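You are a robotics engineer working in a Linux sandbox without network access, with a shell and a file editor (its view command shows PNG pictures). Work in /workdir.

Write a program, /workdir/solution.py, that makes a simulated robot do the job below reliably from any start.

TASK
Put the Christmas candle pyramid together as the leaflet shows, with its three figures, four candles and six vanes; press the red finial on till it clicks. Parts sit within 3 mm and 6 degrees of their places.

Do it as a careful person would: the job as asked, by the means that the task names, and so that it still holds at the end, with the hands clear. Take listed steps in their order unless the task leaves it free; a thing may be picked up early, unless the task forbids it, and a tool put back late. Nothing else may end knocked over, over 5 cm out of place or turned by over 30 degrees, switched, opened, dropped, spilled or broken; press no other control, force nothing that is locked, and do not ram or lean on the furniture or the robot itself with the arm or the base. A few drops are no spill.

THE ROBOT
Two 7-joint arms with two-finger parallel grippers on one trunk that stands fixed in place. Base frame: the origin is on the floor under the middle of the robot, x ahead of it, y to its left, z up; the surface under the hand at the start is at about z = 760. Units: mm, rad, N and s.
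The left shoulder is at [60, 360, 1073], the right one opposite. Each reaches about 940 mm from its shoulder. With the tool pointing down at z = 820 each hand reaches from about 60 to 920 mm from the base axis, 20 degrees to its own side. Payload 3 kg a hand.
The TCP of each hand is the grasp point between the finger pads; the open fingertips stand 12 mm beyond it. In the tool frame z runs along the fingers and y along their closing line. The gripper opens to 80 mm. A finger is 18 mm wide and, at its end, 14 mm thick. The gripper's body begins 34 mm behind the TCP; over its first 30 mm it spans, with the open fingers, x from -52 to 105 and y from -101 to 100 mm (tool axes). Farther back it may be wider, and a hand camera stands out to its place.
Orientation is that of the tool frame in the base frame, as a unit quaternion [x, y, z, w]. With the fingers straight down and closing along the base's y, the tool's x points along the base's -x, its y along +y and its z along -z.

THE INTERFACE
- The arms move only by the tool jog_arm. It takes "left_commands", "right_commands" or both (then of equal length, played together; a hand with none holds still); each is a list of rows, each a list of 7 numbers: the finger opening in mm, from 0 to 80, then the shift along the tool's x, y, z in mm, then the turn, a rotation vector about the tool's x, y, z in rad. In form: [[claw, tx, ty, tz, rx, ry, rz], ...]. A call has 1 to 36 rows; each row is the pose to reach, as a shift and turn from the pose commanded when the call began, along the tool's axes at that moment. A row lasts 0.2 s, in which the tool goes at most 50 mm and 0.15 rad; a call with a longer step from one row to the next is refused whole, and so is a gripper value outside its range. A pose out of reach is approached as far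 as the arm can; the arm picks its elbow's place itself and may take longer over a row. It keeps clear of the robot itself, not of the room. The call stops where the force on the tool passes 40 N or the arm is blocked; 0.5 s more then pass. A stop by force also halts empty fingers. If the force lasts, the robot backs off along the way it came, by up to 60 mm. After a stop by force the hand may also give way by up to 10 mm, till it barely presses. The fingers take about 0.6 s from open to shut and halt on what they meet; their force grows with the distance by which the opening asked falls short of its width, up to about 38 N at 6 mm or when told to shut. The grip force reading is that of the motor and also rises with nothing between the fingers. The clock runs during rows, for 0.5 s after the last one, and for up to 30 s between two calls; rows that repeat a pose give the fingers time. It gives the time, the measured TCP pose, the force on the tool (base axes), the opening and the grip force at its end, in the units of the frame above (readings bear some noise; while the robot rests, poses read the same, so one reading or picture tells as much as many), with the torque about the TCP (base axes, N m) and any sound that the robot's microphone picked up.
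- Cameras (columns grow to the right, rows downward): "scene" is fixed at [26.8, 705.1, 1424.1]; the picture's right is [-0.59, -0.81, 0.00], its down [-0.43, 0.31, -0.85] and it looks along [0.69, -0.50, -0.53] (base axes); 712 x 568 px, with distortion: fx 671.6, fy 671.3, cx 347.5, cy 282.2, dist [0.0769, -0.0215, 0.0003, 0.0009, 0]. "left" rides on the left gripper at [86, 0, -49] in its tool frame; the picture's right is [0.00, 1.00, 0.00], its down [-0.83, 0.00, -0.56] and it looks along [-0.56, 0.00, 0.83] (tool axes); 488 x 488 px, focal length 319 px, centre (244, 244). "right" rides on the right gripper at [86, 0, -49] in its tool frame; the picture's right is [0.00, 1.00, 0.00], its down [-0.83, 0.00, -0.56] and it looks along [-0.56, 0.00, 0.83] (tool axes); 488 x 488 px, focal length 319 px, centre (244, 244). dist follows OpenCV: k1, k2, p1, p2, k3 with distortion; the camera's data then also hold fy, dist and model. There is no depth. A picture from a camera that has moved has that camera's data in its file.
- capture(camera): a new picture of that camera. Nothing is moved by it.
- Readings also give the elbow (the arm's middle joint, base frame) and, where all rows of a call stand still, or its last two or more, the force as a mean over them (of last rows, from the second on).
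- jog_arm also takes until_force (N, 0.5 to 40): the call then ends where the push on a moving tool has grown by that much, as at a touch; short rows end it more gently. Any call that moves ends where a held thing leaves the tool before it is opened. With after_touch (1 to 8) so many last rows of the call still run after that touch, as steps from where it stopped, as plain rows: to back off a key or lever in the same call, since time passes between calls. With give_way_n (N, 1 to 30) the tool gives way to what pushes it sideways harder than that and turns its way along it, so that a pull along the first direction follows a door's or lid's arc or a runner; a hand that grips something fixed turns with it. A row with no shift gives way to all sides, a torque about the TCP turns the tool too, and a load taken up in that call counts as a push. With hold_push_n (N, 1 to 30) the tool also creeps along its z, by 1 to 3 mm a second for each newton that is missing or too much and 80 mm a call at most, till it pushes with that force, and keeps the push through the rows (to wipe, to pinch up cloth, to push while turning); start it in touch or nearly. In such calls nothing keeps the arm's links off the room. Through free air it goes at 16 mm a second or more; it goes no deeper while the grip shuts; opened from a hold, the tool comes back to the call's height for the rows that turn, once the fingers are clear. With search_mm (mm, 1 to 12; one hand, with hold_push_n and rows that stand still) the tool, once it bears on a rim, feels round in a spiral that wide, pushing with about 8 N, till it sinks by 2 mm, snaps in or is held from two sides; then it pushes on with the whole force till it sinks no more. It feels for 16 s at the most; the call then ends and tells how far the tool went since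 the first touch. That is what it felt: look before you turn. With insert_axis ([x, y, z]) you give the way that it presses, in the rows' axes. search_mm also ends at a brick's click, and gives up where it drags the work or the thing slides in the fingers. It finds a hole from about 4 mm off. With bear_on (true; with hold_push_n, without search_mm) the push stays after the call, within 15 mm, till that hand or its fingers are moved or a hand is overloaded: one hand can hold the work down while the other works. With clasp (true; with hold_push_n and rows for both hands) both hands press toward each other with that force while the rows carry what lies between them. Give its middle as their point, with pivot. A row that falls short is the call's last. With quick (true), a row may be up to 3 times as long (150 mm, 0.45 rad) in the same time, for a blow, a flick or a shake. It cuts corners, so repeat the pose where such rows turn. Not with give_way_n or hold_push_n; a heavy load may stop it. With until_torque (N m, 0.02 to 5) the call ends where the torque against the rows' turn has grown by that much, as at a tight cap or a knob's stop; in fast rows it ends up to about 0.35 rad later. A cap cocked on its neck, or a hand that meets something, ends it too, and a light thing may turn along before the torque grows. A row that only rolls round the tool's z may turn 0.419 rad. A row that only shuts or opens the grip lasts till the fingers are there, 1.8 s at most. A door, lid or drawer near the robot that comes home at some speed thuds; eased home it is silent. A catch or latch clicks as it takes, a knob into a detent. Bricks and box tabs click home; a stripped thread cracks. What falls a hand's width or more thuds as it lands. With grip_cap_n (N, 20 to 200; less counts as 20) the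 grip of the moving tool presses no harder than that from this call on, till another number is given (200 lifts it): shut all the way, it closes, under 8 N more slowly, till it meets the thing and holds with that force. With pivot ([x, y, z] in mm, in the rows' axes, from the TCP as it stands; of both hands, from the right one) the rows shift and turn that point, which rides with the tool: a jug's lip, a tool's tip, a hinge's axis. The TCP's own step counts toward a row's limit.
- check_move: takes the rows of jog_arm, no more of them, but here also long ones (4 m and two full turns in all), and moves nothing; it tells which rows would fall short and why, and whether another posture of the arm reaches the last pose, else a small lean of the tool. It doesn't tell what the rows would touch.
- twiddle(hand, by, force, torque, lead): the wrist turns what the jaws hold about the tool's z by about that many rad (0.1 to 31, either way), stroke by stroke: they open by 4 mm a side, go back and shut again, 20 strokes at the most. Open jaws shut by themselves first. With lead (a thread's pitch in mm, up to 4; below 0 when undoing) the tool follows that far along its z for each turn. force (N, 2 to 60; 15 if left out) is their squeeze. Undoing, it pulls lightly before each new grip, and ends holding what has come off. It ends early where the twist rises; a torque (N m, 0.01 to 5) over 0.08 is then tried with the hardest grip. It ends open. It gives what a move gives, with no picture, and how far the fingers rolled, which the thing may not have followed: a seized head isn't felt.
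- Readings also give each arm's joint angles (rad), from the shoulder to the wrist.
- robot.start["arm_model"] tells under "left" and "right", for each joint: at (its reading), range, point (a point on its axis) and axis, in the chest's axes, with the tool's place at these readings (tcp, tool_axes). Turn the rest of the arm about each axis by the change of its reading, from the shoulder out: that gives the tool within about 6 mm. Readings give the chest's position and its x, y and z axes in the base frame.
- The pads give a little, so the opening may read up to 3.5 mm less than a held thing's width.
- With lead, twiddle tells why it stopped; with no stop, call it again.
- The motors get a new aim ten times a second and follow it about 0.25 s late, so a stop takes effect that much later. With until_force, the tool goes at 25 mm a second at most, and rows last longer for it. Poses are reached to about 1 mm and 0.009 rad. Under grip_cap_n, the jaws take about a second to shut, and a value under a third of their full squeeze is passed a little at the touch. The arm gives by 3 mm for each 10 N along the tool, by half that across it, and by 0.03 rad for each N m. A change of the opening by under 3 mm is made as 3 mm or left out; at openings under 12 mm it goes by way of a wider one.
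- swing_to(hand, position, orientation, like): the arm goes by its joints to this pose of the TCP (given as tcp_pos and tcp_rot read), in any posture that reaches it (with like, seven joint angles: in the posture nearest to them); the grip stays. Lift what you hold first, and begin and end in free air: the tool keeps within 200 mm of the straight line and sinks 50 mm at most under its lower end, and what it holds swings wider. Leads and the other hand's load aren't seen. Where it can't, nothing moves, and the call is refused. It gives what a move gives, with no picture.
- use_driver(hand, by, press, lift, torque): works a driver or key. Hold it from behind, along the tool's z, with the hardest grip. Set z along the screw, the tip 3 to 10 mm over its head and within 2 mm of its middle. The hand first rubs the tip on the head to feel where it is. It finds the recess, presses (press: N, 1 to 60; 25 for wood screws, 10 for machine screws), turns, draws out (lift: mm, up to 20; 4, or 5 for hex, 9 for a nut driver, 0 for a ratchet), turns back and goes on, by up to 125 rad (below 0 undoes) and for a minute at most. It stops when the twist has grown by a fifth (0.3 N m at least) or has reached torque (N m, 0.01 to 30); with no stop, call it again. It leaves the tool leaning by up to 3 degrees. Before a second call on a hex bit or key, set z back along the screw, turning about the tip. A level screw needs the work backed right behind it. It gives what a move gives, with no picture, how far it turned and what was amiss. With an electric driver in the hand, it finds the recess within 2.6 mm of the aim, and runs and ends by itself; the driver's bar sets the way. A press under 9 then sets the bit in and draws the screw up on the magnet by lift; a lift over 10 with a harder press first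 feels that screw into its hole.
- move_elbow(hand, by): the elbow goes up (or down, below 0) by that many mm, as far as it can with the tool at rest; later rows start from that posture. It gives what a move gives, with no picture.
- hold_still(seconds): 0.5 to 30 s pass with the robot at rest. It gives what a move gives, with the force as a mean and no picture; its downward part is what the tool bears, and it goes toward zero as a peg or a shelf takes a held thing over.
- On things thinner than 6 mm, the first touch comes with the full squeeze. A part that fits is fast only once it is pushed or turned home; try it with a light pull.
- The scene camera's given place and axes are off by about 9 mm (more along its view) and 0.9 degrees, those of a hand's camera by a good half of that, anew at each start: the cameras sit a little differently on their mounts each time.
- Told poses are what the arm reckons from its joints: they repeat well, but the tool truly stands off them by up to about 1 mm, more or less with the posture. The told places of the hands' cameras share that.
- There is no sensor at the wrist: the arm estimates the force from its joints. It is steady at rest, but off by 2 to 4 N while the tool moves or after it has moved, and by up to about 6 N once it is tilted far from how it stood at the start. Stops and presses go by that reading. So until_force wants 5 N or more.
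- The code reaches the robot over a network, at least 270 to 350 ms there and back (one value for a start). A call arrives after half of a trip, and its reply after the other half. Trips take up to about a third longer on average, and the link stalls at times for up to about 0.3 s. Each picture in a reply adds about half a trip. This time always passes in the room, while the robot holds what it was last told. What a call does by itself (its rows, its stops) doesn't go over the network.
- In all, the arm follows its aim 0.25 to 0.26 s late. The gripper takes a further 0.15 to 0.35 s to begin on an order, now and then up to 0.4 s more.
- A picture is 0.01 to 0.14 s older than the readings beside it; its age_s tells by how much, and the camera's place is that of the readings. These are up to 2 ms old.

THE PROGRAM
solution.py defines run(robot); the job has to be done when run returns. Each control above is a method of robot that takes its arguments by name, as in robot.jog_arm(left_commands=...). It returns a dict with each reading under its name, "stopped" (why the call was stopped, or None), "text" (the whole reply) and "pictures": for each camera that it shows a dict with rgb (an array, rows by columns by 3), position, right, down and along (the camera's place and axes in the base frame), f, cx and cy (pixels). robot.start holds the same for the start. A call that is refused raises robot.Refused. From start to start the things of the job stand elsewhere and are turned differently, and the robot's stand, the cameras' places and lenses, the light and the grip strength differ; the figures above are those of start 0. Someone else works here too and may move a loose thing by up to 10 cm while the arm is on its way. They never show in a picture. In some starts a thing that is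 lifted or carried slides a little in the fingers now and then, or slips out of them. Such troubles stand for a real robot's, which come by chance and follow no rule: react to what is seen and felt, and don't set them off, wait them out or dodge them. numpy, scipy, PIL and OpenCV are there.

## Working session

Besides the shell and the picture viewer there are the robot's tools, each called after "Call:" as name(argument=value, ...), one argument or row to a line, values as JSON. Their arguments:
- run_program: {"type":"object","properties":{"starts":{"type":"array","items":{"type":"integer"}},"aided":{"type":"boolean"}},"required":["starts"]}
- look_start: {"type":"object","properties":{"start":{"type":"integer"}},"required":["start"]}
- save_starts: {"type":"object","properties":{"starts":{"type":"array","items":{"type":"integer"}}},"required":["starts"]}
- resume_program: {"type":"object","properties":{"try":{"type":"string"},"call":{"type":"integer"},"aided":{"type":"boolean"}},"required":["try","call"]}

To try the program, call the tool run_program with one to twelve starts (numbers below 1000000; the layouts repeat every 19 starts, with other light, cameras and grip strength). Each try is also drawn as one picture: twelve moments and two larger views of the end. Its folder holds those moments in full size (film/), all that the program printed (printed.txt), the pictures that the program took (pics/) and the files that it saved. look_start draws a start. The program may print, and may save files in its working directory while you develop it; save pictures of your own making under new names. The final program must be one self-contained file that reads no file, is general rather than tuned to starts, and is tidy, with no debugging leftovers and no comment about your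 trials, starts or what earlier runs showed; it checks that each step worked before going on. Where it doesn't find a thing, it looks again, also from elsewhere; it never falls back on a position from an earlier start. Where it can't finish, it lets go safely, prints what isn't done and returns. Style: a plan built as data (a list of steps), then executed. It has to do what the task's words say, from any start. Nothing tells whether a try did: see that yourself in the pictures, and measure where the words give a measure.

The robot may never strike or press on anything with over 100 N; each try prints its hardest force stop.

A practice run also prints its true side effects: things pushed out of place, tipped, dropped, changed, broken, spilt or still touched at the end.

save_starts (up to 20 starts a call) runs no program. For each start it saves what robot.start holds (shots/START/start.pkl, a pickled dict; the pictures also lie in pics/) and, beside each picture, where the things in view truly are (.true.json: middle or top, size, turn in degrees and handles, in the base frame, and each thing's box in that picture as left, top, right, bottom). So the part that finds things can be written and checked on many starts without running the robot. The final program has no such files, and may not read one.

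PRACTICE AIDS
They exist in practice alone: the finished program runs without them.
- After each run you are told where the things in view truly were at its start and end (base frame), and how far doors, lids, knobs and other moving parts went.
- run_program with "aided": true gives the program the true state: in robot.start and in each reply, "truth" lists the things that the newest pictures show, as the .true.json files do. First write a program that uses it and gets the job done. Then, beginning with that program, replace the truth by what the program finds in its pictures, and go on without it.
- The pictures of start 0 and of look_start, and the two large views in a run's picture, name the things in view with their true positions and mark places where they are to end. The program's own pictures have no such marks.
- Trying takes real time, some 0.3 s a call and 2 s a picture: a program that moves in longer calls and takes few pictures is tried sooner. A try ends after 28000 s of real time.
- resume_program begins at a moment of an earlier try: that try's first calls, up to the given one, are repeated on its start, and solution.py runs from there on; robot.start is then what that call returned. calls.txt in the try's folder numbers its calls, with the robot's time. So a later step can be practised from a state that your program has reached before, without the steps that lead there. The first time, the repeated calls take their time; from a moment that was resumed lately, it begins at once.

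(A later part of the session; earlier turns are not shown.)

```bash
cd /workdir && cat src/a_geom.py src/b_fit.py
```

```text
import contextlib
import functools
import heapq
import itertools

import cv2
import numpy as np
from scipy.spatial import ConvexHull, cKDTree
from scipy.spatial.transform import Rotation

# ---------------------------------------------------------------- poses (4 x 4, mm; angles in degrees)

UP = np.array([0.0, 0.0, 1.0])


def shift(x=0.0, y=0.0, z=0.0):
    pose = np.eye(4)
    pose[:3, 3] = x, y, z
    return pose


def turn(axis, degrees):
    pose = np.eye(4)
    i, j = {'x': (1, 2), 'y': (2, 0), 'z': (0, 1)}[axis]
    c, s = np.cos(np.radians(degrees)), np.sin(np.radians(degrees))
    pose[i, i], pose[i, j], pose[j, i], pose[j, j] = c, -s, s, c
    return pose


def pose_of(rotation, position):
    pose = np.eye(4)
    pose[:3, :3], pose[:3, 3] = rotation, position
    return pose


def from_vector(vector):
    """The pose for a shift and a rotation vector (rad)."""
    return pose_of(cv2.Rodrigues(np.array(vector[3:], float))[0], vector[:3])


def to_vector(pose):
    return np.r_[pose[:3, 3], Rotation.from_matrix(pose[:3, :3]).as_rotvec()]


def inv(pose):
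    return pose_of(pose[:3, :3].T, -pose[:3, :3].T @ pose[:3, 3])


def apply(pose, points):
    points = np.asarray(points, float)
    return (pose[:3, :3] @ points.reshape(-1, 3).T + pose[:3, 3:]).T.reshape(points.shape)


def unit(vectors):
    return vectors / np.maximum(np.linalg.norm(vectors, axis=-1, keepdims=True), 1e-9)


def yaw_of(pose):
    return np.degrees(np.arctan2(pose[1, 0], pose[0, 0]))


def tilt_of(pose):
    return np.degrees(np.arccos(np.clip(pose[2, 2], -1, 1)))


def angle_between(a, b):
    return np.degrees(np.arccos(np.clip((np.sum(a[:3, :3] * b[:3, :3]) - 1) / 2, -1, 1)))


def distance(a, b):
    return np.linalg.norm(a[:3, 3] - b[:3, 3])


# ---------------------------------------------------------------- shapes

class Shape:
    """A rigid thing: its edges, to match with pictures, and convex solids, to hide things and keep clear of.

    An edge is a row of its two ends, the normals of its two faces and whether it is a crease."""

    def __init__(self, edges=(), solids=()):
        self.edges = np.array(edges, float).reshape(-1, 13)
        self.solids = [np.array(solid, float) for solid in solids]
        self._planes = None

    def __add__(self, other):
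        return Shape(np.vstack([self.edges, other.edges]), self.solids + other.solids)

    def at(self, pose):
        e, rotation = self.edges, pose[:3, :3].T
        edges = np.c_[apply(pose, e[:, :3]), apply(pose, e[:, 3:6]), e[:, 6:9] @ rotation, e[:, 9:12] @ rotation,
                      e[:, 12]]
        return Shape(edges, [apply(pose, solid) for solid in self.solids])

    def copies(self, poses):
        return sum((self.at(pose) for pose in poses), Shape())

    def _prepare(self):
        if self._planes is None:
            groups = [np.unique(ConvexHull(solid).equations.round(5), axis=0) for solid in self.solids]
            self._planes = np.vstack(groups)
            self._starts = np.cumsum([0] + [len(group) for group in groups[:-1]])
            self.corners = np.vstack(self.solids)
            self.low, self.high = self.corners.min(0), self.corners.max(0)
            self.middle, self.radius = (self.low + self.high) / 2, np.linalg.norm(self.high - self.low) / 2
        return self

    def hides(self, eye, points, grow):
        """Which of the points does the shape, grown by so many mm, hide from the eye?"""
        self._prepare()
        hidden = np.zeros(len(points), bool)
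        rays = points - eye
        along = np.clip((rays @ (self.middle - eye)) / (rays * rays).sum(1), 0, 1)
        near = np.linalg.norm(eye + along[:, None] * rays - self.middle, axis=1) < self.radius + 2
        if near.any():
            rate = rays[near] @ self._planes[:, :3].T
            cut = (grow - self._planes[:, :3] @ eye - self._planes[:, 3]) / np.where(rate == 0, 1e-9, rate)
            enter = np.maximum.reduceat(np.where(rate < 0, cut, 0), self._starts, axis=1)
            leave = np.minimum.reduceat(np.where(rate >= 0, cut, 1), self._starts, axis=1)
            hidden[near] = (enter < np.minimum(leave, 1)).any(1)
        return hidden

    def gap(self, points, reach=np.inf):
        """About how far each point is from the shape, below 0 inside; beyond the reach only roughly."""
        self._prepare()
        x, y, z = (np.abs(points[:, k] - self.middle[k]) - (self.high[k] - self.middle[k]) for k in range(3))
        gaps = np.maximum(np.maximum(x, y), z)
        near = gaps < reach
        if near.any():
            heights = self._planes[:, :3] @ points[near].T + self._planes[:, 3:]
            gaps[near] = np.min([group.max(0) for group in np.split(heights, self._starts[1:])], axis=0)
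        return gaps

    @functools.lru_cache(maxsize=200)
    def skin(self, spacing):
        """Points all over the surface, about so far apart."""
        corners, others = [], []
        for solid in self.solids:
            corners.append(solid)
            for triangle in solid[ConvexHull(solid).simplices]:
                steps = int(2 * np.ptp(triangle, axis=0).max() / spacing) + 1
                i, j = np.tril_indices(steps + 1)
                others.append(np.c_[steps - i, i - j, j] @ triangle / steps)
        points = np.vstack(corners + others)
        points = points[np.sort(np.unique(np.round(points / spacing), axis=0, return_index=True)[1])]
        return points[self.gap(points) > -0.5]


def circle(radius, sides=32):
    angles = 2 * np.pi * np.arange(sides) / sides
    return radius * np.c_[np.cos(angles), np.sin(angles)]


def rectangle(length, width, corner=0.0):
    signs = [(1, 1), (-1, 1), (-1, -1), (1, -1)]
    if not corner:
        return np.array(signs) * [length / 2, width / 2]
    arcs = circle(corner, 24)
    return np.array([np.multiply(sign, [length / 2 - corner, width / 2 - corner]) + arcs[(6 * k + i) % 24]
                     for k, sign in enumerate(signs) for i in range(7)])


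def at_height(outline, z):
    return np.c_[outline, np.full(len(outline), z)]


def edge_rows(start, end, normal_a, normal_b):
    normal_a, normal_b = np.broadcast_to(normal_a, start.shape), np.broadcast_to(normal_b, start.shape)
    return np.c_[start, end, normal_a, normal_b, (normal_a * normal_b).sum(1) < np.cos(np.radians(35))]


def loft(rings):
    """A body through level rings that run counter-clockwise; rings that go down again line a bore."""
    rings = np.array(rings, float)
    after = np.roll(rings, -1, axis=1)
    sides = unit(np.cross(after[1:] - rings[:-1], rings[1:] - after[:-1]))
    faces = [-UP] + list(sides) + [UP]
    edges = [edge_rows(rings[k], after[k], faces[k], faces[k + 1]) for k in range(len(rings))]
    edges += [edge_rows(rings[k], rings[k + 1], sides[k], np.roll(sides[k], 1, axis=0)) for k in range(len(sides))]
    solids = [np.vstack(rings[k:k + 2]) for k in range(len(sides)) if rings[k + 1, 0, 2] > rings[k, 0, 2]]
    return Shape(np.vstack(edges), solids)


def lathe(profile, sides=32):
    return loft([at_height(circle(radius, sides), z) for radius, z in profile])


def prism(outline, low, high):
    return loft([at_height(outline, low), at_height(outline, high)])


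def box(x0, x1, y0, y1, z0, z1):
    return prism(rectangle(x1 - x0, y1 - y0) + [(x0 + x1) / 2, (y0 + y1) / 2], z0, z1)


def hole(outline, z, facing=1):
    """The rim of a hole in a level face."""
    ring = at_height(outline, z)
    edges = edge_rows(ring, np.roll(ring, -1, axis=0), facing * UP, facing * UP)
    edges[:, 12] = 1
    return Shape(edges)


def around(count, radius, first=0.0, z=0.0):
    return [turn('z', first + 360 * k / count) @ shift(radius, 0, z) for k in range(count)]


# ---------------------------------------------------------------- matching shapes with pictures

class Guess:
    """A pose that pictures may correct: how far off it may be, along and about its own axes (mm, degrees)."""

    def __init__(self, pose, spread=None):
        self.pose = pose.copy()
        self.trust(spread)

    def trust(self, spread):
        self.prior = self.pose.copy()
        self.spread = None
        if spread is not None:
            spread = np.repeat(spread, 6 // len(spread)).astype(float)
            self.spread = np.r_[spread[:3], np.radians(spread[3:])]
        return self


def chained(chain):
    pose = np.eye(4)
    for guess in chain:
        pose = pose @ guess.pose
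    return pose


class Picture:
    """A hand camera's picture; chain leads from the base frame to the camera.

    hands and covers are what may be in its way, each as a shape and its chain; cast is its colour cast."""

    def __init__(self, data, chain, hands=(), covers=(), cast=(0, 0, 0)):
        self.rgb = cv2.GaussianBlur(np.asarray(data['rgb'], np.float32), (0, 0), 0.6)
        self.focal, self.centre = data['f'], np.array([data['cx'], data['cy']]) - 0.5
        self.size = np.array(self.rgb.shape[1::-1])
        self.chain, self.hands, self.covers, self.cast = list(chain), list(hands), list(covers), cast

    @property
    def pose(self):
        return chained(self.chain)

    def pixels(self, seen):
        """Where points, given in the camera's frame, show."""
        return self.centre + self.focal * seen[..., :2] / np.maximum(seen[..., 2:], 1)

    def project(self, points):
        return self.pixels(apply(inv(self.pose), points))

    def on_level(self, pixels, z):
        pixels, pose = np.atleast_2d(pixels), self.pose
        rays = np.c_[(pixels - self.centre) / self.focal, np.ones(len(pixels))] @ pose[:3, :3].T
        return pose[:3, 3] + rays * (z - pose[2, 3]) / np.minimum(rays[:, 2:], -1e-3)

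    def inside(self, pixels, margin=3):
        return ((pixels > margin) & (pixels < self.size - 1 - margin)).all(-1)

    def shows(self, point, within=np.inf):
        seen = apply(inv(self.pose), point)
        return 20 < seen[2] < within and self.inside(self.pixels(seen), 30)

    def sample(self, pixels, layer=None):
        pixels = np.asarray(pixels, np.float32)
        return cv2.remap(self.rgb if layer is None else layer, pixels[..., 0], pixels[..., 1], cv2.INTER_LINEAR,
                         borderMode=cv2.BORDER_REPLICATE)

    def covered(self, points, but=None):
        hidden, eye = np.zeros(len(points), bool), self.pose[:3, 3]
        for shape, chain in self.hands + self.covers:
            if chain[-1] is not but:
                back = inv(chained(chain))
                hidden |= shape.hides(apply(back, eye), apply(back, points), 0.7)
        return hidden


def visible_edges(picture, shape, chain, most=400):
    """Points along the edges that show: in the shape's frame, as pixels, and the edges' normals in the picture."""
    placed = chained(chain)
    view = inv(picture.pose) @ placed
    eye, e = inv(view)[:3, 3], shape.edges
    sight = unit(eye - (e[:, :3] + e[:, 3:6]) / 2)
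    facing_a, facing_b = (sight * e[:, 6:9]).sum(1), (sight * e[:, 9:12]).sum(1)
    e = e[((facing_a > 0) != (facing_b > 0)) | ((e[:, 12] > 0) & (np.minimum(facing_a, facing_b) > 0.1))]
    start, end = apply(view, e[:, :3]), apply(view, e[:, 3:6])
    run = picture.pixels(end) - picture.pixels(start)
    lengths = np.minimum(np.linalg.norm(run, axis=1), 600) * (np.minimum(start[:, 2], end[:, 2]) > 20)
    total = np.cumsum(np.r_[0, lengths])
    marks = np.arange(0.5, total[-1], max(2.0, total[-1] / most))
    which = np.searchsorted(total, marks, side='right') - 1
    points = e[which, :3] + ((marks - total[which]) / lengths[which])[:, None] * (e[which, 3:6] - e[which, :3])
    pixels = picture.pixels(apply(view, points))
    normals = unit(run[which] @ [[0, 1.0], [-1.0, 0]])
    shows = picture.inside(pixels)
    if shape.solids:
        shows[shows] = ~shape.hides(eye, points[shows], -0.15)
    shows[shows] = ~picture.covered(apply(placed, points[shows]), chain[-1])
    return points[shows], pixels[shows], normals[shows]


def edge_offsets(picture, pixels, normals, reach):
    """How far along each normal the likeliest edge lies, and how clear it is (0 to 1)."""
    steps = np.arange(-np.ceil(reach) - 1.5, np.ceil(reach) + 1.6, 0.5)
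    lines = pixels[:, None] + steps[:, None] * normals[:, None]
    along = (normals @ [[0, 1.0], [-1.0, 0]])[:, None]
    colours = (picture.sample(lines - along) + picture.sample(lines) + picture.sample(lines + along)) / 3
    slope = np.linalg.norm(colours[:, 2:] - colours[:, :-2], axis=2)
    before, here, after = slope[:, :-2], slope[:, 1:-1], slope[:, 2:]
    offsets = steps[2:-2] + 0.25 * (before - after) / np.minimum(before - 2 * here + after, -1e-6)
    contrast = here / (60 + colours[:, 2:-2].mean(2))
    clear = np.where((here > before) & (here >= after), contrast ** 2 / (contrast ** 2 + 0.06 ** 2), 0)
    best = np.argmax(np.minimum(contrast, 0.5) ** 0.3 * clear * np.exp(-(steps[2:-2] / reach) ** 2), axis=1)
    rows = np.arange(len(pixels))
    return np.clip(offsets[rows, best], -reach - 1, reach + 1), clear[rows, best]


def rates(picture, chain, points, normals, columns):
    """How the edge points move along their normals with each guess that is free."""
    camera, world = picture.pose, apply(chained(chain), points)
    seen = apply(inv(camera), world)
    pull = np.c_[normals, -(normals * seen[:, :2]).sum(1) / seen[:, 2]] * picture.focal / seen[:, 2:]
    pull = pull @ camera[:3, :3].T
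    table = np.zeros((len(points), 6 * len(columns)))
    for sign, links in ((1, chain), (-1, picture.chain)):
        pose = np.eye(4)
        for guess in links:
            pose = pose @ guess.pose
            if guess in columns:
                local = pull @ pose[:3, :3]
                table[:, columns[guess]:columns[guess] + 6] += sign * np.c_[
                    local, np.cross(apply(inv(pose), world), local)]
    return table


def fit(sightings, reaches=(4, 3, 2, 1.5, 1.5), most=400):
    """Corrects all free guesses till the shapes' edges lie on those in the pictures.

    A sighting is (picture, shape, chain). Gives the share of each one's edges that match, and their counts."""
    free = list({guess: 0 for picture, _, chain in sightings for guess in picture.chain + list(chain)
                 if guess.spread is not None})
    columns = {guess: 6 * k for k, guess in enumerate(free)}
    stiffness = np.concatenate([guess.spread for guess in free] + [[]]) ** -2.0
    shares, counts = np.zeros(len(sightings)), np.zeros(len(sightings))
    for reach in reaches:
        tables, offsets, clears, owners = [], [], [], []
        for k, (picture, shape, chain) in enumerate(sightings):
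            points, pixels, normals = visible_edges(picture, shape, chain, most)
            counts[k] = len(points)
            if len(points):
                offset, clear = edge_offsets(picture, pixels, normals, reach)
                tables.append(rates(picture, chain, points, normals, columns))
                offsets.append(offset), clears.append(clear), owners.append(np.full(len(points), k))
        if not tables:
            break
        table, offset, clear, owner = map(np.concatenate, (tables, offsets, clears, owners))
        strayed = np.concatenate([to_vector(inv(guess.prior) @ guess.pose) for guess in free] + [[]])
        step, miss = np.zeros(len(strayed)), offset
        for width in (reach, reach / 2, reach / 3, reach / 4) if free else ():
            weight = 2.0 * clear / (1 + (miss / width) ** 2) ** 2 / max(1.0, reach / 2) ** 2
            step = np.linalg.solve(table.T @ (table * weight[:, None]) + np.diag(stiffness),
                                   table.T @ (weight * offset) - stiffness * strayed)
            miss = offset - table @ step
        for guess, column in columns.items():
            guess.pose = guess.pose @ from_vector(step[column:column + 6])
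        shares = np.bincount(owner, clear * np.exp(-(miss / 0.9) ** 2), len(sightings)) / np.maximum(counts, 1)
    return shares, counts
```

```bash
cd /workdir && sed -n '/CHECKPOINT 0/,$p' runs/034_start86/log.txt | cut -c1-230 | head -70; grep -h PRINT runs/034_*/log.txt | cut -c1-160 | head -80
```

```text
  64   128s CHECKPOINT 0 call 64 real 452
  64   128s choose turntable cost 3.1 [700.15 250.82 770.19] yaw -89.8 tilt 0.2 l[w23 o39 at [ 0  0 26] lean 0 az 325]  -> l[w23 o39 at [ 0  0 26] lean 0 az 239]
  65   160s     l jog_arm 1  tcp [ 500.3  440.7 1080. ] F [-0.8 -1.2 -0.1] w 39.0 
  66   164s     l swing  tcp [700.9 250.1 840.8] q [ 0.2   0.61 -0.04  1.81  0.03  0.72 -1.94] d 1.8 err 0.01 late 0.0 w 39.0  
  67   164s   track turntable  0.92 n2 [699.84 250.61 769.66] yaw -89.8 tilt 0.1
  68   166s     l jog_arm 3  tcp [700.2 250.  817.5] F [-0.5 -1.1 -0.6] w 39.0 
  69   166s   track turntable  0.91 n2 [699.76 250.55 769.43] yaw -89.8 tilt 0.1
  70   168s     l jog_arm 5 {'until_force': 10} tcp [700.5 249.8 794.7] F [-1.  -0.2  0.8] w 39.0 
  71   170s     l jog_arm 1  tcp [700.3 249.8 794.6] F [-1.  -0.1  0.8] w 22.2 
  72   172s     l jog_arm 6  tcp [700.1 250.3 846.1] F [-1.6 -0.8 -0.9] w 22.2 
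  73   172s   track turntable  0.84 n2 in hand [-0.14 -0.02 -0.44 -0.03 -0.16  0.12]
  73   172s choose turntable cost 2.1 [699.69 250.81 821.08] yaw -89.7 tilt 0.4 inhand  -> l[w23 o39 at [ 0  0 25] lean 0 az 9]
  74   174s     l swing L tcp [725.8 167.9 839.1] q [ 0.18  0.74  0.12  1.58 -0.12  0.85 -1.29] d 0.6 err 0.01 late 0.5 w 22.2  
  75   176s     l swing L tcp [743.3  97.9 837.6] q [ 0.2   0.88  0.23  1.36 -0.23  0.95 -0.67] d 0.6 err 0.01 late -0.1 w 22.2  
  76   178s     l swing L tcp [749.5  69.3 839.3] q [ 0.2   0.95  0.3   1.25 -0.29  1.01 -0.34] d 0.3 err 0.00 late -0.1 w 22.2  
  77   179s     l swing L tcp [756.4  46.2 841.7] q [ 0.21  1.02  0.35  1.13 -0.34  1.07 -0.03] d 0.3 err 0.02 late -0.1 w 22.2  
  78   181s     l swing L tcp [764.4  30.3 843.8] q [ 0.21  1.09  0.41  1.01 -0.41  1.12  0.29] d 0.3 err 0.02 late -0.1 w 22.2  
  79   182s     l swing L tcp [771.4  20.9 845.9] q [ 0.19  1.16  0.5   0.91 -0.5   1.18  0.61] d 0.3 err 0.01 late -0.1 w 22.2  
  80   186s     r swing  tcp [679.9 -72.5 861.7] q [ 0.14  0.65  0.4   1.81  1.95  0.06 -2.35] d 2.2 err 0.02 late -0.2 w 80.0  
  82   186s   track turntable  0.88 n2 in hand [-0.21 -0.03 -0.39 -0.05 -0.07  0.04] on host [ -0.73   0.1   60.94  -0.02   0.03 120.29]
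  83   191s     l jog_arm 10 {'until_force': 10} tcp [772.3  21.2 815.8] F [1.4 0.3 6.5] w 22.2 
  85   191s   track turntable  0.9 n2 in hand [-0.3  -0.07 -0.37 -0.37  1.67 -0.36] on host [ -1.9    0.74  30.88   0.19   2.17 120.33]
  86   194s     l jog_arm 4 {'until_force': 10} tcp [771.9  19.4 812.1] F [ 4.3 -1.3  8.5] w 22.4 
  88   194s   track turntable  0.87 n6 in hand [-0.85 -0.13 -0.05 -0.75 11.1   1.28] on host [  0.36  -2.55  26.63  -5.06  10.13 117.7 ]
  89   198s     l jog_arm 7 {'until_force': 10} tcp [770.7  19.9 815. ] F [-0.3  1.2 14.2] w 22.4 
  91   198s   track turntable  0.83 n3 in hand [-1.5  -0.08  0.54 -0.17 16.63  2.53] on host [  0.02  -1.23  28.24  -3.47   6.45 118.83]
  92   201s     l jog_arm 6 {'until_force': 10} tcp [769.9  19.7 815.8] F [ 0.5  1.3 16.1] w 22.6 
  94   201s   track turntable  0.87 n2 in hand [-2.09 -0.06  1.21  0.29 21.41  3.57] on host [  0.52  -1.19  28.57  -2.91   5.51 118.81]
  95   204s     l jog_arm 5 {'until_force': 10} tcp [770.1  18.5 814. ] F [ 0.  -0.4 12.4] w 22.6 
  97   204s   track turntable  0.85 n6 in hand [-3.37  0.08  3.04  1.42 33.02  5.49] on host [  2.32  -2.2   25.35  -8.49  11.27 117.44]
  98   210s     l jog_arm 16 {'until_force': 7} tcp [768.3  17.1 809. ] F [ 0.7 -2.6 10.4] w 22.2 
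 100   210s   track turntable  0.79 n6 in hand [-4.35  0.04  4.96  2.48 46.84  5.73] on host [  4.12  -2.82  20.17 -10.67  11.58 118.58]
 101   215s     l jog_arm 10 {'until_force': 10} tcp [764.5  18.1 810.8] F [ 0.9 -1.4 -2. ] w 22.2 STOP stopped in row 10 (left hand): the force on the tool changed by as much as was asked; the commanded pose now lies on the row's
 101   215s PRINT put a turntable on the base: the left hand was stopped: stopped in row 10 (left hand): the force on the tool changed by as much as was asked; the commanded pose now lies on the row's line, as far along as the too
 101   215s choose NONE ['[769.21  17.36 782.37] yaw 29.4 tilt 2.3']
 102   217s     l jog_arm 14 {'until_force': 6} tcp [764.7  18.3 810.6] F [-2.5 -0.2  1.4] w 22.2 STOP stopped in row 3 (left hand): the force on the tool changed by as much as was asked; the commanded pose now lies on the row's l
 103   219s     l jog_arm 2  tcp [765.5  18.  808.3] F [ 3.3  0.1 12.8] w 47.2 
 103   219s PRINT put a turntable on the base: there is no way to put a turntable on the base
 103   219s CHECKPOINT 1 call 103 real 601
 103   219s choose spindle cost 1.8 [848.53 414.41 770.04] yaw -92.1 tilt 0.5 l[w8 o24 at [ -1   0 186] lean 10 az 180]  -> l[w8 o24 at [ -1   0 186] lean 10 az 150]
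 104   222s     l jog_arm 7 {'until_force': 14} tcp [756.   18.9 833.1] F [ 0.9  1.2 -5.8] w 47.2 
 105   224s     l jog_arm 1  tcp [755.6  18.8 833.6] F [ 2.1  0.9 -6.1] w 24.2 
 106   226s     l jog_arm 6 {'until_force': 14} tcp [752.4  24.2 841.8] F [ 0.9 -0.9 -2. ] w 24.2 STOP stopped in row 5 (left hand): the force on the tool changed by as much as was asked (hand on the other arm); the commanded pose
 106   226s PRINT put a spindle on the base: the left hand was stopped: stopped in row 5 (left hand): the force on the tool changed by as much as was asked (hand on the other arm); the commanded pose now lies on the row's line, as
 106   226s choose spindle cost 1.9 [848.53 414.41 770.04] yaw -92.1 tilt 0.5 l[w8 o24 at [  1   0 186] lean 10 az 210]  -> l[w8 o24 at [  1   0 186] lean 10 az 190]
 107   228s     l jog_arm 6 {'until_force': 14} tcp [748.3  28.2 848.9] F [-0.6 -0.6 -0.5] w 24.2 STOP stopped in row 5 (left hand): the force on the tool changed by as much as was asked (hand on the other arm); the commanded pose
 107   228s PRINT put a spindle on the base: the left hand was stopped: stopped in row 5 (left hand): the force on the tool changed by as much as was asked (hand on the other arm); the commanded pose now lies on the row's line, as
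 107   228s choose spindle cost 1.9 [848.53 414.41 770.04] yaw -92.1 tilt 0.5 l[w8 o24 at [ -1   0 186] lean 20 az 149]  -> l[w8 o24 at [ -1   0 186] lean 20 az 140]
 108   231s     l jog_arm 6 {'until_force': 14} tcp [745.6  31.2 856.2] F [-1.1 -0.1 -1.5] w 24.2 STOP stopped in row 5 (left hand): the force on the tool changed by as much as was asked (hand on the other arm); the commanded pose
 108   231s PRINT put a spindle on the base: the left hand was stopped: stopped in row 5 (left hand): the force on the tool changed by as much as was asked (hand on the other arm); the commanded pose now lies on the row's line, as
 108   231s choose spindle cost 2.0 [848.53 414.41 770.04] yaw -92.1 tilt 0.5 l[w8 o24 at [  1   0 186] lean 20 az 238]  -> l[w8 o24 at [  1   0 186] lean 20 az 190]
 109   234s     l jog_arm 6 {'until_force': 14} tcp [741.8  36.1 866. ] F [-0.9 -1.  -0.4] w 24.2 STOP stopped in row 6 (left hand): the force on the tool changed by as much as was asked (hand on the other arm); the commanded pose
 109   234s PRINT put a spindle on the base: the left hand was stopped: stopped in row 6 (left hand): the force on the tool changed by as much as was asked (hand on the other arm); the commanded pose now lies on the row's line, as
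 109   234s choose spindle cost 2.1 [848.53 414.41 770.04] yaw -92.1 tilt 0.5 l[w8 o24 at [ -2   0 186] lean 30 az 118]  -> l[w8 o24 at [ -2   0 186] lean 30 az 130]
 110   236s     l jog_arm 6 {'until_force': 14} tcp [737.3  39.8 874.7] F [ 0.  -0.4 -0.8] w 24.2 STOP stopped in row 5 (left hand): the force on the tool changed by as much as was asked (hand on the other arm); the commanded pose
 110   236s PRINT put a spindle on the base: the left hand was stopped: stopped in row 5 (left hand): the force on the tool changed by as much as was asked (hand on the other arm); the commanded pose now lies on the row's line, as
 110   236s choose spindle cost 2.2 [848.53 414.41 770.04] yaw -92.1 tilt 0.5 l[w12 o28 at [  3   0 157] lean 50 az 238]  -> l[w12 o28 at [  3   0 157] lean 50 az 190]
 111   239s     l jog_arm 6 {'until_force': 14} tcp [733.7  43.1 883.5] F [-1.4 -1.9 -0.5] w 24.2 STOP stopped in row 5 (left hand): the force on the tool changed by as much as was asked (hand on the other arm); the commanded pose
 111   239s PRINT put a spindle on the base: the left hand was stopped: stopped in row 5 (left hand): the force on the tool changed by as much as was asked (hand on the other arm); the commanded pose now lies on the row's line, as
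 111   239s choose spindle cost 2.2 [848.53 414.41 770.04] yaw -92.1 tilt 0.5 l[w8 o24 at [ -2   0 186] lean 40 az 168]  -> l[w8 o24 at [ -2   0 186] lean 40 az 120]
 112   242s     l jog_arm 6 {'until_force': 14} tcp [729.1  46.6 892.4] F [-2.1 -0.3 -0.8] w 24.2 STOP stopped in row 5 (left hand): the force on the tool changed by as much as was asked (hand on the other arm); the commanded pose
 112   242s PRINT put a spindle on the base: the left hand was stopped: stopped in row 5 (left hand): the force on the tool changed by as much as was asked (hand on the other arm); the commanded pose now lies on the row's line, as
 112   242s choose spindle cost 2.2 [848.53 414.41 770.04] yaw -92.1 tilt 0.5 l[w8 o24 at [  2   0 186] lean 40 az 218]  -> l[w8 o24 at [  2   0 186] lean 40 az 190]
 113   244s     l jog_arm 6 {'until_force': 14} tcp [724.8  50.5 901.1] F [-1.4 -1.4  0.7] w 24.2 STOP stopped in row 5 (left hand): the force on the tool changed by as much as was asked (hand on the other arm); the commanded pose
 113   244s PRINT put a spindle on the base: the left hand was stopped: stopped in row 5 (left hand): the force on the tool changed by as much as was asked (hand on the other arm); the commanded pose now lies on the row's line, as
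 113   244s choose spindle cost 2.4 [848.53 414.41 770.04] yaw -92.1 tilt 0.5 l[w8 o24 at [  2   0 186] lean 30 az 268]  -> l[w8 o24 at [  2   0 186] lean 30 az 180]
 114   247s     l jog_arm 6 {'until_force': 14} tcp [715.9  48.9 927. ] F [ 1.6  1.  -0.4] w 24.2 
 115   252s     r jog_arm 22 {'until_force': 14} tcp [ 612.  -130.4  974.2] F [ 1.  -2.5 -3.2] w 80.0 
 115   252s PRINT put a spindle on the base: the right hand was stopped: None
 115   252s PRINT FAILED at step 1 Trouble('it could not put a spindle on the base')
 156   313s PRINT put a spruce on the turntable: the spruce is not where it was
 662  1221s PRINT put a vane on the hub: the vane is not where it was
 766  1420s PRINT put a finial on the spindle: the finial is not where it was
 840  1564s PRINT ALL STEPS DONE
 840  1564s PRINT calls 840 sim 1564.0 real 2522 cpu 275 MB 369
 827  1445s PRINT ALL STEPS DONE
 827  1445s PRINT calls 827 sim 1445.0 real 2328 cpu 221 MB 367
 833  1499s PRINT ALL STEPS DONE
 833  1499s PRINT calls 833 sim 1498.8 real 2380 cpu 228 MB 367
 731  1441s PRINT put a vane on the hub: there is no way to put a vane on the hub
 734  1448s PRINT put a vane on the hub: the vane is not where it was
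 760  1506s PRINT put a vane on the hub: the fingers stopped 6 mm short and 35 mm wide at the vane
 872  1707s PRINT ALL STEPS DONE
 872  1707s PRINT calls 872 sim 1707.1 real 2715 cpu 363 MB 392
 647  1191s PRINT put a vane on the hub: the vane is not where it was
 835  1546s PRINT ALL STEPS DONE
 835  1546s PRINT calls 835 sim 1546.1 real 2478 cpu 236 MB 365
 101   215s PRINT put a turntable on the base: the left hand was stopped: stopped in row 10 (left hand): the force on the tool changed by as much as was asked; 
 103   219s PRINT put a turntable on the base: there is no way to put a turntable on the base
 106   226s PRINT put a spindle on the base: the left hand was stopped: stopped in row 5 (left hand): the force on the tool changed by as much as was asked (han
 107   228s PRINT put a spindle on the base: the left hand was stopped: stopped in row 5 (left hand): the force on the tool changed by as much as was asked (han
 108   231s PRINT put a spindle on the base: the left hand was stopped: stopped in row 5 (left hand): the force on the tool changed by as much as was asked (han
 109   234s PRINT put a spindle on the base: the left hand was stopped: stopped in row 6 (left hand): the force on the tool changed by as much as was asked (han
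 110   236s PRINT put a spindle on the base: the left hand was stopped: stopped in row 5 (left hand): the force on the tool changed by as much as was asked (han
 111   239s PRINT put a spindle on the base: the left hand was stopped: stopped in row 5 (left hand): the force on the tool changed by as much as was asked (han
 112   242s PRINT put a spindle on the base: the left hand was stopped: stopped in row 5 (left hand): the force on the tool changed by as much as was asked (han
 113   244s PRINT put a spindle on the base: the left hand was stopped: stopped in row 5 (left hand): the force on the tool changed by as much as was asked (han
 115   252s PRINT put a spindle on the base: the right hand was stopped: None
 115   252s PRINT FAILED at step 1 Trouble('it could not put a spindle on the base')
 115   252s PRINT calls 115 sim 252.5 real 640 cpu 84 MB 366
 466   842s PRINT put a hub on the spindle: the hub is not where it was
 538   998s PRINT put a hub on the spindle: a hub was not found
 614  1168s PRINT put a hub on the spindle: a hub was not found
 614  1168s PRINT FAILED at step 13 Trouble('it could not put a hub on the spindle')
 614  1168s PRINT calls 614 sim 1168.3 real 1744 cpu 187 MB 366
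 234   449s PRINT put a bear on the turntable: the bear is not where it was
 665  1216s PRINT put a vane on the hub: there is no way to put a vane on the hub
 705  1280s PRINT put a vane on the hub: the vane is not where it was
 885  1612s PRINT ALL STEPS DONE
 885  1612s PRINT calls 885 sim 1611.9 real 2475 cpu 268 MB 367
 629  1135s PRINT put a vane on the hub: there is no way to put a vane on the hub
 634  1144s PRINT put a vane on the hub: the vane lies otherwise than planned for
 834  1492s PRINT ALL STEPS DONE
 834  1492s PRINT calls 834 sim 1491.6 real 2409 cpu 214 MB 366
 772  1374s PRINT ALL STEPS DONE
 772  1374s PRINT calls 772 sim 1373.8 real 2257 cpu 201 MB 364
 235   428s PRINT put a bear on the turntable: the bear is not where it was
 281   527s PRINT put a bear on the turntable: the bear cannot be picked up as it seems to lie
 343   691s PRINT put a bear on the turntable: the bear is not where it was
 374   768s PRINT put a bear on the turntable: the bear is not where it was
 445   935s PRINT put a bear on the turntable: the bear cannot be picked up as it seems to lie
 449   954s PRINT put a bear on the turntable: the bear cannot be picked up as it seems to lie
 453   961s PRINT put a bear on the turntable: the bear cannot be picked up as it seems to lie
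 457   968s PRINT put a bear on the turntable: the bear cannot be picked up as it seems to lie
 461   976s PRINT put a bear on the turntable: the bear cannot be picked up as it seems to lie
 461   976s PRINT FAILED at step 5 Trouble('it could not put a bear on the turntable')
 461   976s PRINT calls 461 sim 975.8 real 1531 cpu 237 MB 359
 608  1118s PRINT put a vane on the hub: the vane lies otherwise than planned for
 703  1281s PRINT put a vane on the hub: the vane is not where it was
 711  1299s PRINT put a vane on the hub: the vane is not where it was
 831  1490s PRINT put a finial on the spindle: the finial is not where it was
 919  1684s PRINT put a finial on the spindle: the finial cannot be picked up as it seems to lie
 925  1704s PRINT put a finial on the spindle: the finial cannot be picked up as it seems to lie
 929  1714s PRINT put a finial on the spindle: the finial cannot be picked up as it seems to lie
 933  1724s PRINT put a finial on the spindle: the finial cannot be picked up as it seems to lie
 937  1734s PRINT put a finial on the spindle: the finial cannot be picked up as it seems to lie
 941  1744s PRINT put a finial on the spindle: the finial cannot be picked up as it seems to lie
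 945  1754s PRINT put a finial on the spindle: the finial cannot be picked up as it seems to lie
 949  1764s PRINT put a finial on the spindle: the finial cannot be picked up as it seems to lie
 949  1764s PRINT FAILED at step 15 Trouble('it could not put a finial on the spindle')
 949  1764s PRINT calls 949 sim 1764.1 real 2760 cpu 328 MB 372
```

```bash
cd /workdir && for f in runs/034_*/log.txt; do awk -v f=$f '/swing/ { for(i=1;i<=NF;i++) if($i=="late" && $(i+1)>1.2) print f, $0 }' $f; done | cut -c6-200 | head -70; cat runs/034_*/log.txt | grep -c swing
```

```text
034_start81/log.txt    5     6s     l swing  tcp [ 499.8  440.5 1079.6] q [-0.17 -0.31 -0.01  2.38 -0.    1.07 -0.18] d 0.5 err 0.01 late 1.6 w 80.1  
034_start81/log.txt   23    45s     r swing  tcp [689.8 175.5 942.5] q [ 0.48  0.89  0.41  1.26 -1.15  0.79 -2.67] d 2.9 err 0.02 late 1.3 w 80.1  
034_start81/log.txt  619  1151s     r swing  tcp [ 500.2 -440.1 1079.5] q [-0.18 -0.31  0.    2.38  0.    1.06 -0.18] d 1.2 err 0.01 late 1.5 w 24.9  
034_start81/log.txt  664  1230s     l swing  tcp [ 761.3   98.2 1041.1] q [ 0.02  0.59  0.35  1.41  0.22  0.99 -2.66] d 2.9 err 0.03 late 3.8 w 47.6  
034_start81/log.txt  768  1425s     r swing  tcp [ 737.6 -222.3  859.2] q [ 0.22  0.7  -0.06  1.61  0.27  0.86 -1.84] d 1.9 err 0.01 late 1.3 w 18.5  
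034_start82/log.txt    5     6s     l swing  tcp [ 500.1  439.7 1079.9] q [-0.18 -0.31  0.    2.38 -0.    1.07 -0.18] d 0.5 err 0.00 late 1.8 w 79.9  
034_start82/log.txt    7     9s     l swing  tcp [ 635.6  227.7 1049.3] q [-0.2   0.16  0.34  1.96  0.41  1.07 -0.38] d 0.5 err 0.03 late 1.4 w 79.9  
034_start82/log.txt  603  1044s     r swing  tcp [ 614.1 -187.7 1039.6] q [ 0.03  0.12  0.14  2.04  0.59  1.03 -1.73] d 1.2 err 0.01 late 1.4 w 18.4  
034_start82/log.txt  806  1398s     r swing  tcp [ 500.6 -440.7 1079.1] q [-0.2  -0.3   0.01  2.38  0.01  1.07 -0.18] d 1.3 err 0.01 late 1.3 w 34.9  
034_start83/log.txt    5     7s     l swing  tcp [ 500.   439.1 1080. ] q [-0.18 -0.31  0.    2.38  0.    1.07 -0.18] d 0.6 err 0.00 late 1.7 w 80.0  
034_start83/log.txt    7    10s     l swing  tcp [ 632.9  228.  1052.9] q [-0.26  0.15  0.39  1.96  0.41  1.07 -0.37] d 0.5 err 0.01 late 1.3 w 80.0  
034_start83/log.txt    9    14s     l swing  tcp [683.2 197.4 946.5] q [ 0.04  0.39  0.15  1.93  0.5   0.77 -0.21] d 0.3 err 0.01 late 1.3 w 80.0  
034_start83/log.txt   15    30s     l swing  tcp [648.3  47.7 924.5] q [ 0.24  0.48  0.34  1.86 -0.73  0.76  1.57] d 3.8 err 0.04 late 1.3 w 80.0  
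034_start83/log.txt  312   590s     l swing L tcp [ 662.   -12.8 1029.4] q [ 0.24  0.53  0.36  1.49 -0.08  1.1  -1.02] d 0.6 err 0.01 late 1.4 w 27.4  
034_start83/log.txt  420   778s     l swing  tcp [ 713.1  190.3 1022.4] q [ 0.09  0.35  0.17  1.78 -0.03  0.85 -0.17] d 0.4 err 0.02 late 1.3 w 30.2  
034_start83/log.txt  596  1086s     r swing  tcp [785.1 -85.3 978.3] q [ 0.14  0.64  0.22  1.53  0.42  0.62 -0.02] d 0.6 err 0.01 late 1.3 w 25.1  
034_start84/log.txt    5     6s     l swing  tcp [ 500.3  439.9 1079.5] q [-0.17 -0.31 -0.01  2.38 -0.    1.07 -0.18] d 0.2 err 0.01 late 2.2 w 79.9  
034_start84/log.txt    7    10s     l swing  tcp [ 637.1  225.2 1048.2] q [-0.19  0.17  0.33  1.95  0.41  1.07 -0.38] d 0.5 err 0.01 late 1.3 w 79.9  
034_start84/log.txt  117   251s     l swing L tcp [ 810.1  310.8 1025.7] q [ 0.07  0.58 -0.01  1.4   0.03  0.98 -0.12] d 0.2 err 0.01 late 1.3 w 7.4  
034_start84/log.txt  132   288s     l swing  tcp [619.6 320.7 857.1] q [ 0.09  0.5   0.01  1.9  -0.14  1.07 -0.26] d 0.4 err 0.01 late 1.9 w 24.4  
034_start84/log.txt  849  1654s     r swing  tcp [ 499.8 -440.1 1080.6] q [-0.17 -0.31 -0.01  2.38  0.    1.07 -0.18] d 1.4 err 0.01 late 1.4 w 34.8  
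034_start84/log.txt  856  1666s     l swing  tcp [ 501.5  439.4 1080.7] q [-0.17 -0.31 -0.01  2.38 -0.01  1.07 -0.17] d 0.7 err 0.01 late 1.4 w 18.5  
034_start85/log.txt    5     7s     l swing  tcp [ 501.   440.1 1079.6] q [-0.17 -0.3  -0.01  2.38  0.    1.07 -0.18] d 0.6 err 0.01 late 2.4 w 80.1  
034_start85/log.txt    7    11s     l swing  tcp [ 636.7  224.1 1045.9] q [-0.21  0.17  0.35  1.96  0.41  1.06 -0.38] d 0.5 err 0.01 late 1.4 w 80.1  
034_start85/log.txt   33    67s     r swing  tcp [ 631.4 -509.   939.1] q [-0.23  0.29 -0.02  2.05 -0.06  0.81 -1.52] d 0.3 err 0.01 late 1.3 w 80.1  
034_start85/log.txt  285   567s     l swing  tcp [838.4 407.7 966.4] q [-0.03  0.75 -0.05  1.28  0.08  0.94 -0.23] d 0.5 err 0.01 late 2.0 w 36.0  
034_start85/log.txt  317   619s     l swing  tcp [ 501.   439.8 1080.2] q [-0.17 -0.3  -0.01  2.38  0.    1.07 -0.18] d 1.0 err 0.02 late 1.5 w 36.0  
034_start85/log.txt  445   850s     l swing  tcp [706.1  95.4 926.8] q [0.1  0.57 0.18 1.75 1.01 0.83 0.13] d 1.1 err 0.02 late 1.8 w 30.3  
034_start85/log.txt  471   894s     r swing  tcp [ 717.8 -159.1  962.3] q [ 0.24  0.45  0.05  1.78  0.07  0.74 -0.96] d 0.5 err 0.01 late 1.3 w 30.0  
034_start86/log.txt    5     6s     l swing  tcp [ 499.9  439.9 1079.9] q [-0.17 -0.31 -0.01  2.38 -0.    1.07 -0.18] d 0.5 err 0.01 late 1.8 w 80.0  
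034_start87/log.txt    5     6s     l swing  tcp [ 499.6  440.2 1080. ] q [-0.18 -0.31 -0.    2.38  0.    1.07 -0.18] d 0.5 err 0.01 late 1.9 w 80.2  
034_start87/log.txt  177   336s     r swing  tcp [ 499.5 -440.5 1079.2] q [-0.2  -0.31  0.02  2.38  0.01  1.06 -0.19] d 1.2 err 0.02 late 1.4 w 80.2  
034_start87/log.txt  520   957s     l swing  tcp [857.  264.4 965.8] q [ 0.26  0.79 -0.14  1.26 -0.2   0.82 -2.82] d 0.5 err 0.01 late 1.4 w 29.6  
034_start87/log.txt  522   961s     l swing  tcp [841.7 198.5 954.6] q [ 0.1   0.76  0.13  1.34 -0.02  0.73 -2.17] d 0.7 err 0.02 late 1.3 w 29.6  
034_start87/log.txt  560  1046s     l swing  tcp [828.5 393.4 938.8] q [ 0.11  0.67 -0.13  1.59 -0.81  0.55 -2.65] d 1.6 err 0.03 late 1.3 w 29.6  
034_start87/log.txt  573  1073s     r swing  tcp [ 794.4 -549.4  937.7] q [-0.17  0.65 -0.09  1.58  0.03  0.59 -1.82] d 0.4 err 0.05 late 1.4 w 0.0  
034_start87/log.txt  598  1132s     l swing  tcp [861.7 198.1 954.1] q [ 0.07  0.87  0.16  1.15  0.06  0.85 -2.48] d 0.8 err 0.04 late 1.4 w 29.6  
034_start87/log.txt  612  1162s     r swing  tcp [ 869.2 -151.5  949.2] q [-0.05  0.99  0.47  1.05 -0.22  0.85 -3.16] d 0.3 err 0.01 late 1.3 w 0.0  
034_start87/log.txt  614  1168s     r swing  tcp [ 500.1 -440.1 1079.8] q [-0.22 -0.31  0.04  2.38  0.01  1.07 -0.19] d 3.0 err 0.03 late 1.4 w 0.0  
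034_start89/log.txt    5     6s     l swing  tcp [ 499.3  440.7 1079.9] q [-0.18 -0.31 -0.    2.38 -0.01  1.07 -0.18] d 0.5 err 0.01 late 1.7 w 79.9  
034_start89/log.txt   44    82s     r swing  tcp [719.2 -83.3 932. ] q [ 0.39  0.56  0.1   1.75 -1.03  0.72 -2.34] d 0.2 err 0.01 late 1.3 w 79.9  
034_start89/log.txt   72   168s     l swing  tcp [741.5  66.3 943.4] q [ 0.21  0.57  0.25  1.81 -2.31  0.6  -0.05] d 1.6 err 0.00 late 1.3 w 79.9  
034_start89/log.txt  245   478s     r swing  tcp [ 500.2 -440.2 1080.4] q [-0.18 -0.31  0.01  2.38  0.    1.07 -0.19] d 1.3 err 0.01 late 1.6 w 49.0  
034_start89/log.txt  516   949s     r swing  tcp [ 499.7 -441.1 1080.4] q [-0.17 -0.31 -0.01  2.38 -0.01  1.07 -0.18] d 1.2 err 0.02 late 1.3 w 29.7  
034_start89/log.txt  589  1080s     r swing L tcp [ 817.2 -137.9  993.1] q [ 0.07  0.71  0.27  1.34 -0.14  0.82 -0.02] d 0.4 err 0.02 late 1.5 w 11.5  
034_start89/log.txt  870  1578s     l swing  tcp [ 501.7  438.9 1079.2] q [-0.17 -0.3  -0.01  2.38  0.    1.06 -0.18] d 0.7 err 0.01 late 1.4 w 18.5  
034_start91/log.txt    5     6s     l swing  tcp [ 499.5  440.1 1080.3] q [-0.17 -0.31 -0.01  2.38 -0.    1.07 -0.18] d 0.2 err 0.01 late 1.7 w 80.0  
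034_start91/log.txt  114   234s     l swing  tcp [596.4 396.3 857. ] q [-0.02  0.45 -0.02  1.99 -0.1   1.03 -0.25] d 0.5 err 0.00 late 1.9 w 24.4  
034_start91/log.txt  528   943s     l swing  tcp [599.9 276.9 971.8] q [-0.07  0.03  0.2   2.44 -0.49  0.33 -0.21] d 0.7 err 0.04 late 1.3 w 28.5  
034_start91/log.txt  576  1029s     r swing  tcp [ 692.8  113.  1127.8] q [-0.03  0.62  0.88  1.51 -0.99  0.66 -2.33] d 0.3 err 0.00 late 1.4 w 28.3  
034_start94/log.txt    5     5s     l swing  tcp [ 500.   439.8 1079.4] q [-0.18 -0.31 -0.    2.38 -0.    1.07 -0.18] d 0.5 err 0.01 late 1.6 w 80.0  
034_start94/log.txt    9    12s     l swing  tcp [691.6  94.5 938.5] q [ 0.22  0.49  0.13  1.8   0.48  0.73 -0.06] d 0.4 err 0.01 late 1.3 w 80.0  
034_start94/log.txt  262   501s     l swing  tcp [847.6 442.8 966. ] q [-0.08  0.8  -0.04  1.18  0.06  0.98 -0.11] d 0.5 err 0.01 late 2.0 w 36.0  
034_start94/log.txt  643  1143s     r swing  tcp [ 863.2 -202.2 1003.8] q [ 0.1   0.73  0.08  1.32  0.4   0.67 -1.29] d 0.2 err 0.02 late 1.6 w 25.1  
034_start95/log.txt    5     5s     l swing  tcp [ 499.9  440.2 1080.4] q [-0.18 -0.31 -0.    2.38  0.    1.07 -0.18] d 0.3 err 0.01 late 1.5 w 80.0  
034_start95/log.txt  353   714s     l swing  tcp [ 561.1  380.1 1099.9] q [ 0.06 -0.16 -0.09  2.17 -0.01  1.13 -0.03] d 1.0 err 0.06 late 1.4 w 29.5  
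034_start97/log.txt    5     7s     l swing  tcp [ 499.8  440.1 1079.6] q [-0.2  -0.31  0.02  2.38  0.    1.07 -0.18] d 0.6 err 0.01 late 1.6 w 79.9  
034_start97/log.txt   28    58s     r swing  tcp [ 586.1 -124.   907.3] q [ 0.54  0.27 -0.14  2.24  0.71  0.52 -1.51] d 1.9 err 0.04 late 1.7 w 79.9  
034_start97/log.txt  114   242s     l swing  tcp [674.5 518.9 867.4] q [-0.27  0.59  0.1   1.75 -0.44  1.   -0.86] d 0.5 err 0.01 late 1.8 w 24.3  
034_start97/log.txt  927  1711s     l swing  tcp [ 747.3  244.4 1087.8] q [-0.84  0.46  1.01  1.89  0.89  0.61 -1.42] d 1.7 err 0.02 late 2.6 w 0.0  
034_start97/log.txt  931  1721s     l swing  tcp [ 748.9  246.7 1085.9] q [-0.79  0.44  0.95  1.88  0.94  0.64 -1.45] d 1.9 err 0.01 late 2.5 w 0.0  
034_start97/log.txt  935  1731s     l swing  tcp [ 748.8  245.9 1086.9] q [-0.84  0.46  1.    1.88  0.89  0.61 -1.42] d 1.7 err 0.01 late 2.7 w 0.0  
034_start97/log.txt  939  1741s     l swing  tcp [ 748.9  246.  1087.1] q [-0.78  0.43  0.93  1.88  0.94  0.64 -1.45] d 1.9 err 0.00 late 2.4 w 0.0  
034_start97/log.txt  943  1750s     l swing  tcp [ 747.7  247.2 1085.8] q [-0.82  0.45  0.97  1.89  0.93  0.62 -1.45] d 1.7 err 0.01 late 2.5 w 0.0  
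034_start97/log.txt  947  1761s     l swing  tcp [ 748.4  246.4 1087.2] q [-0.79  0.43  0.95  1.88  0.94  0.63 -1.46] d 1.9 err 0.01 late 2.5 w 0.0  
2912
```

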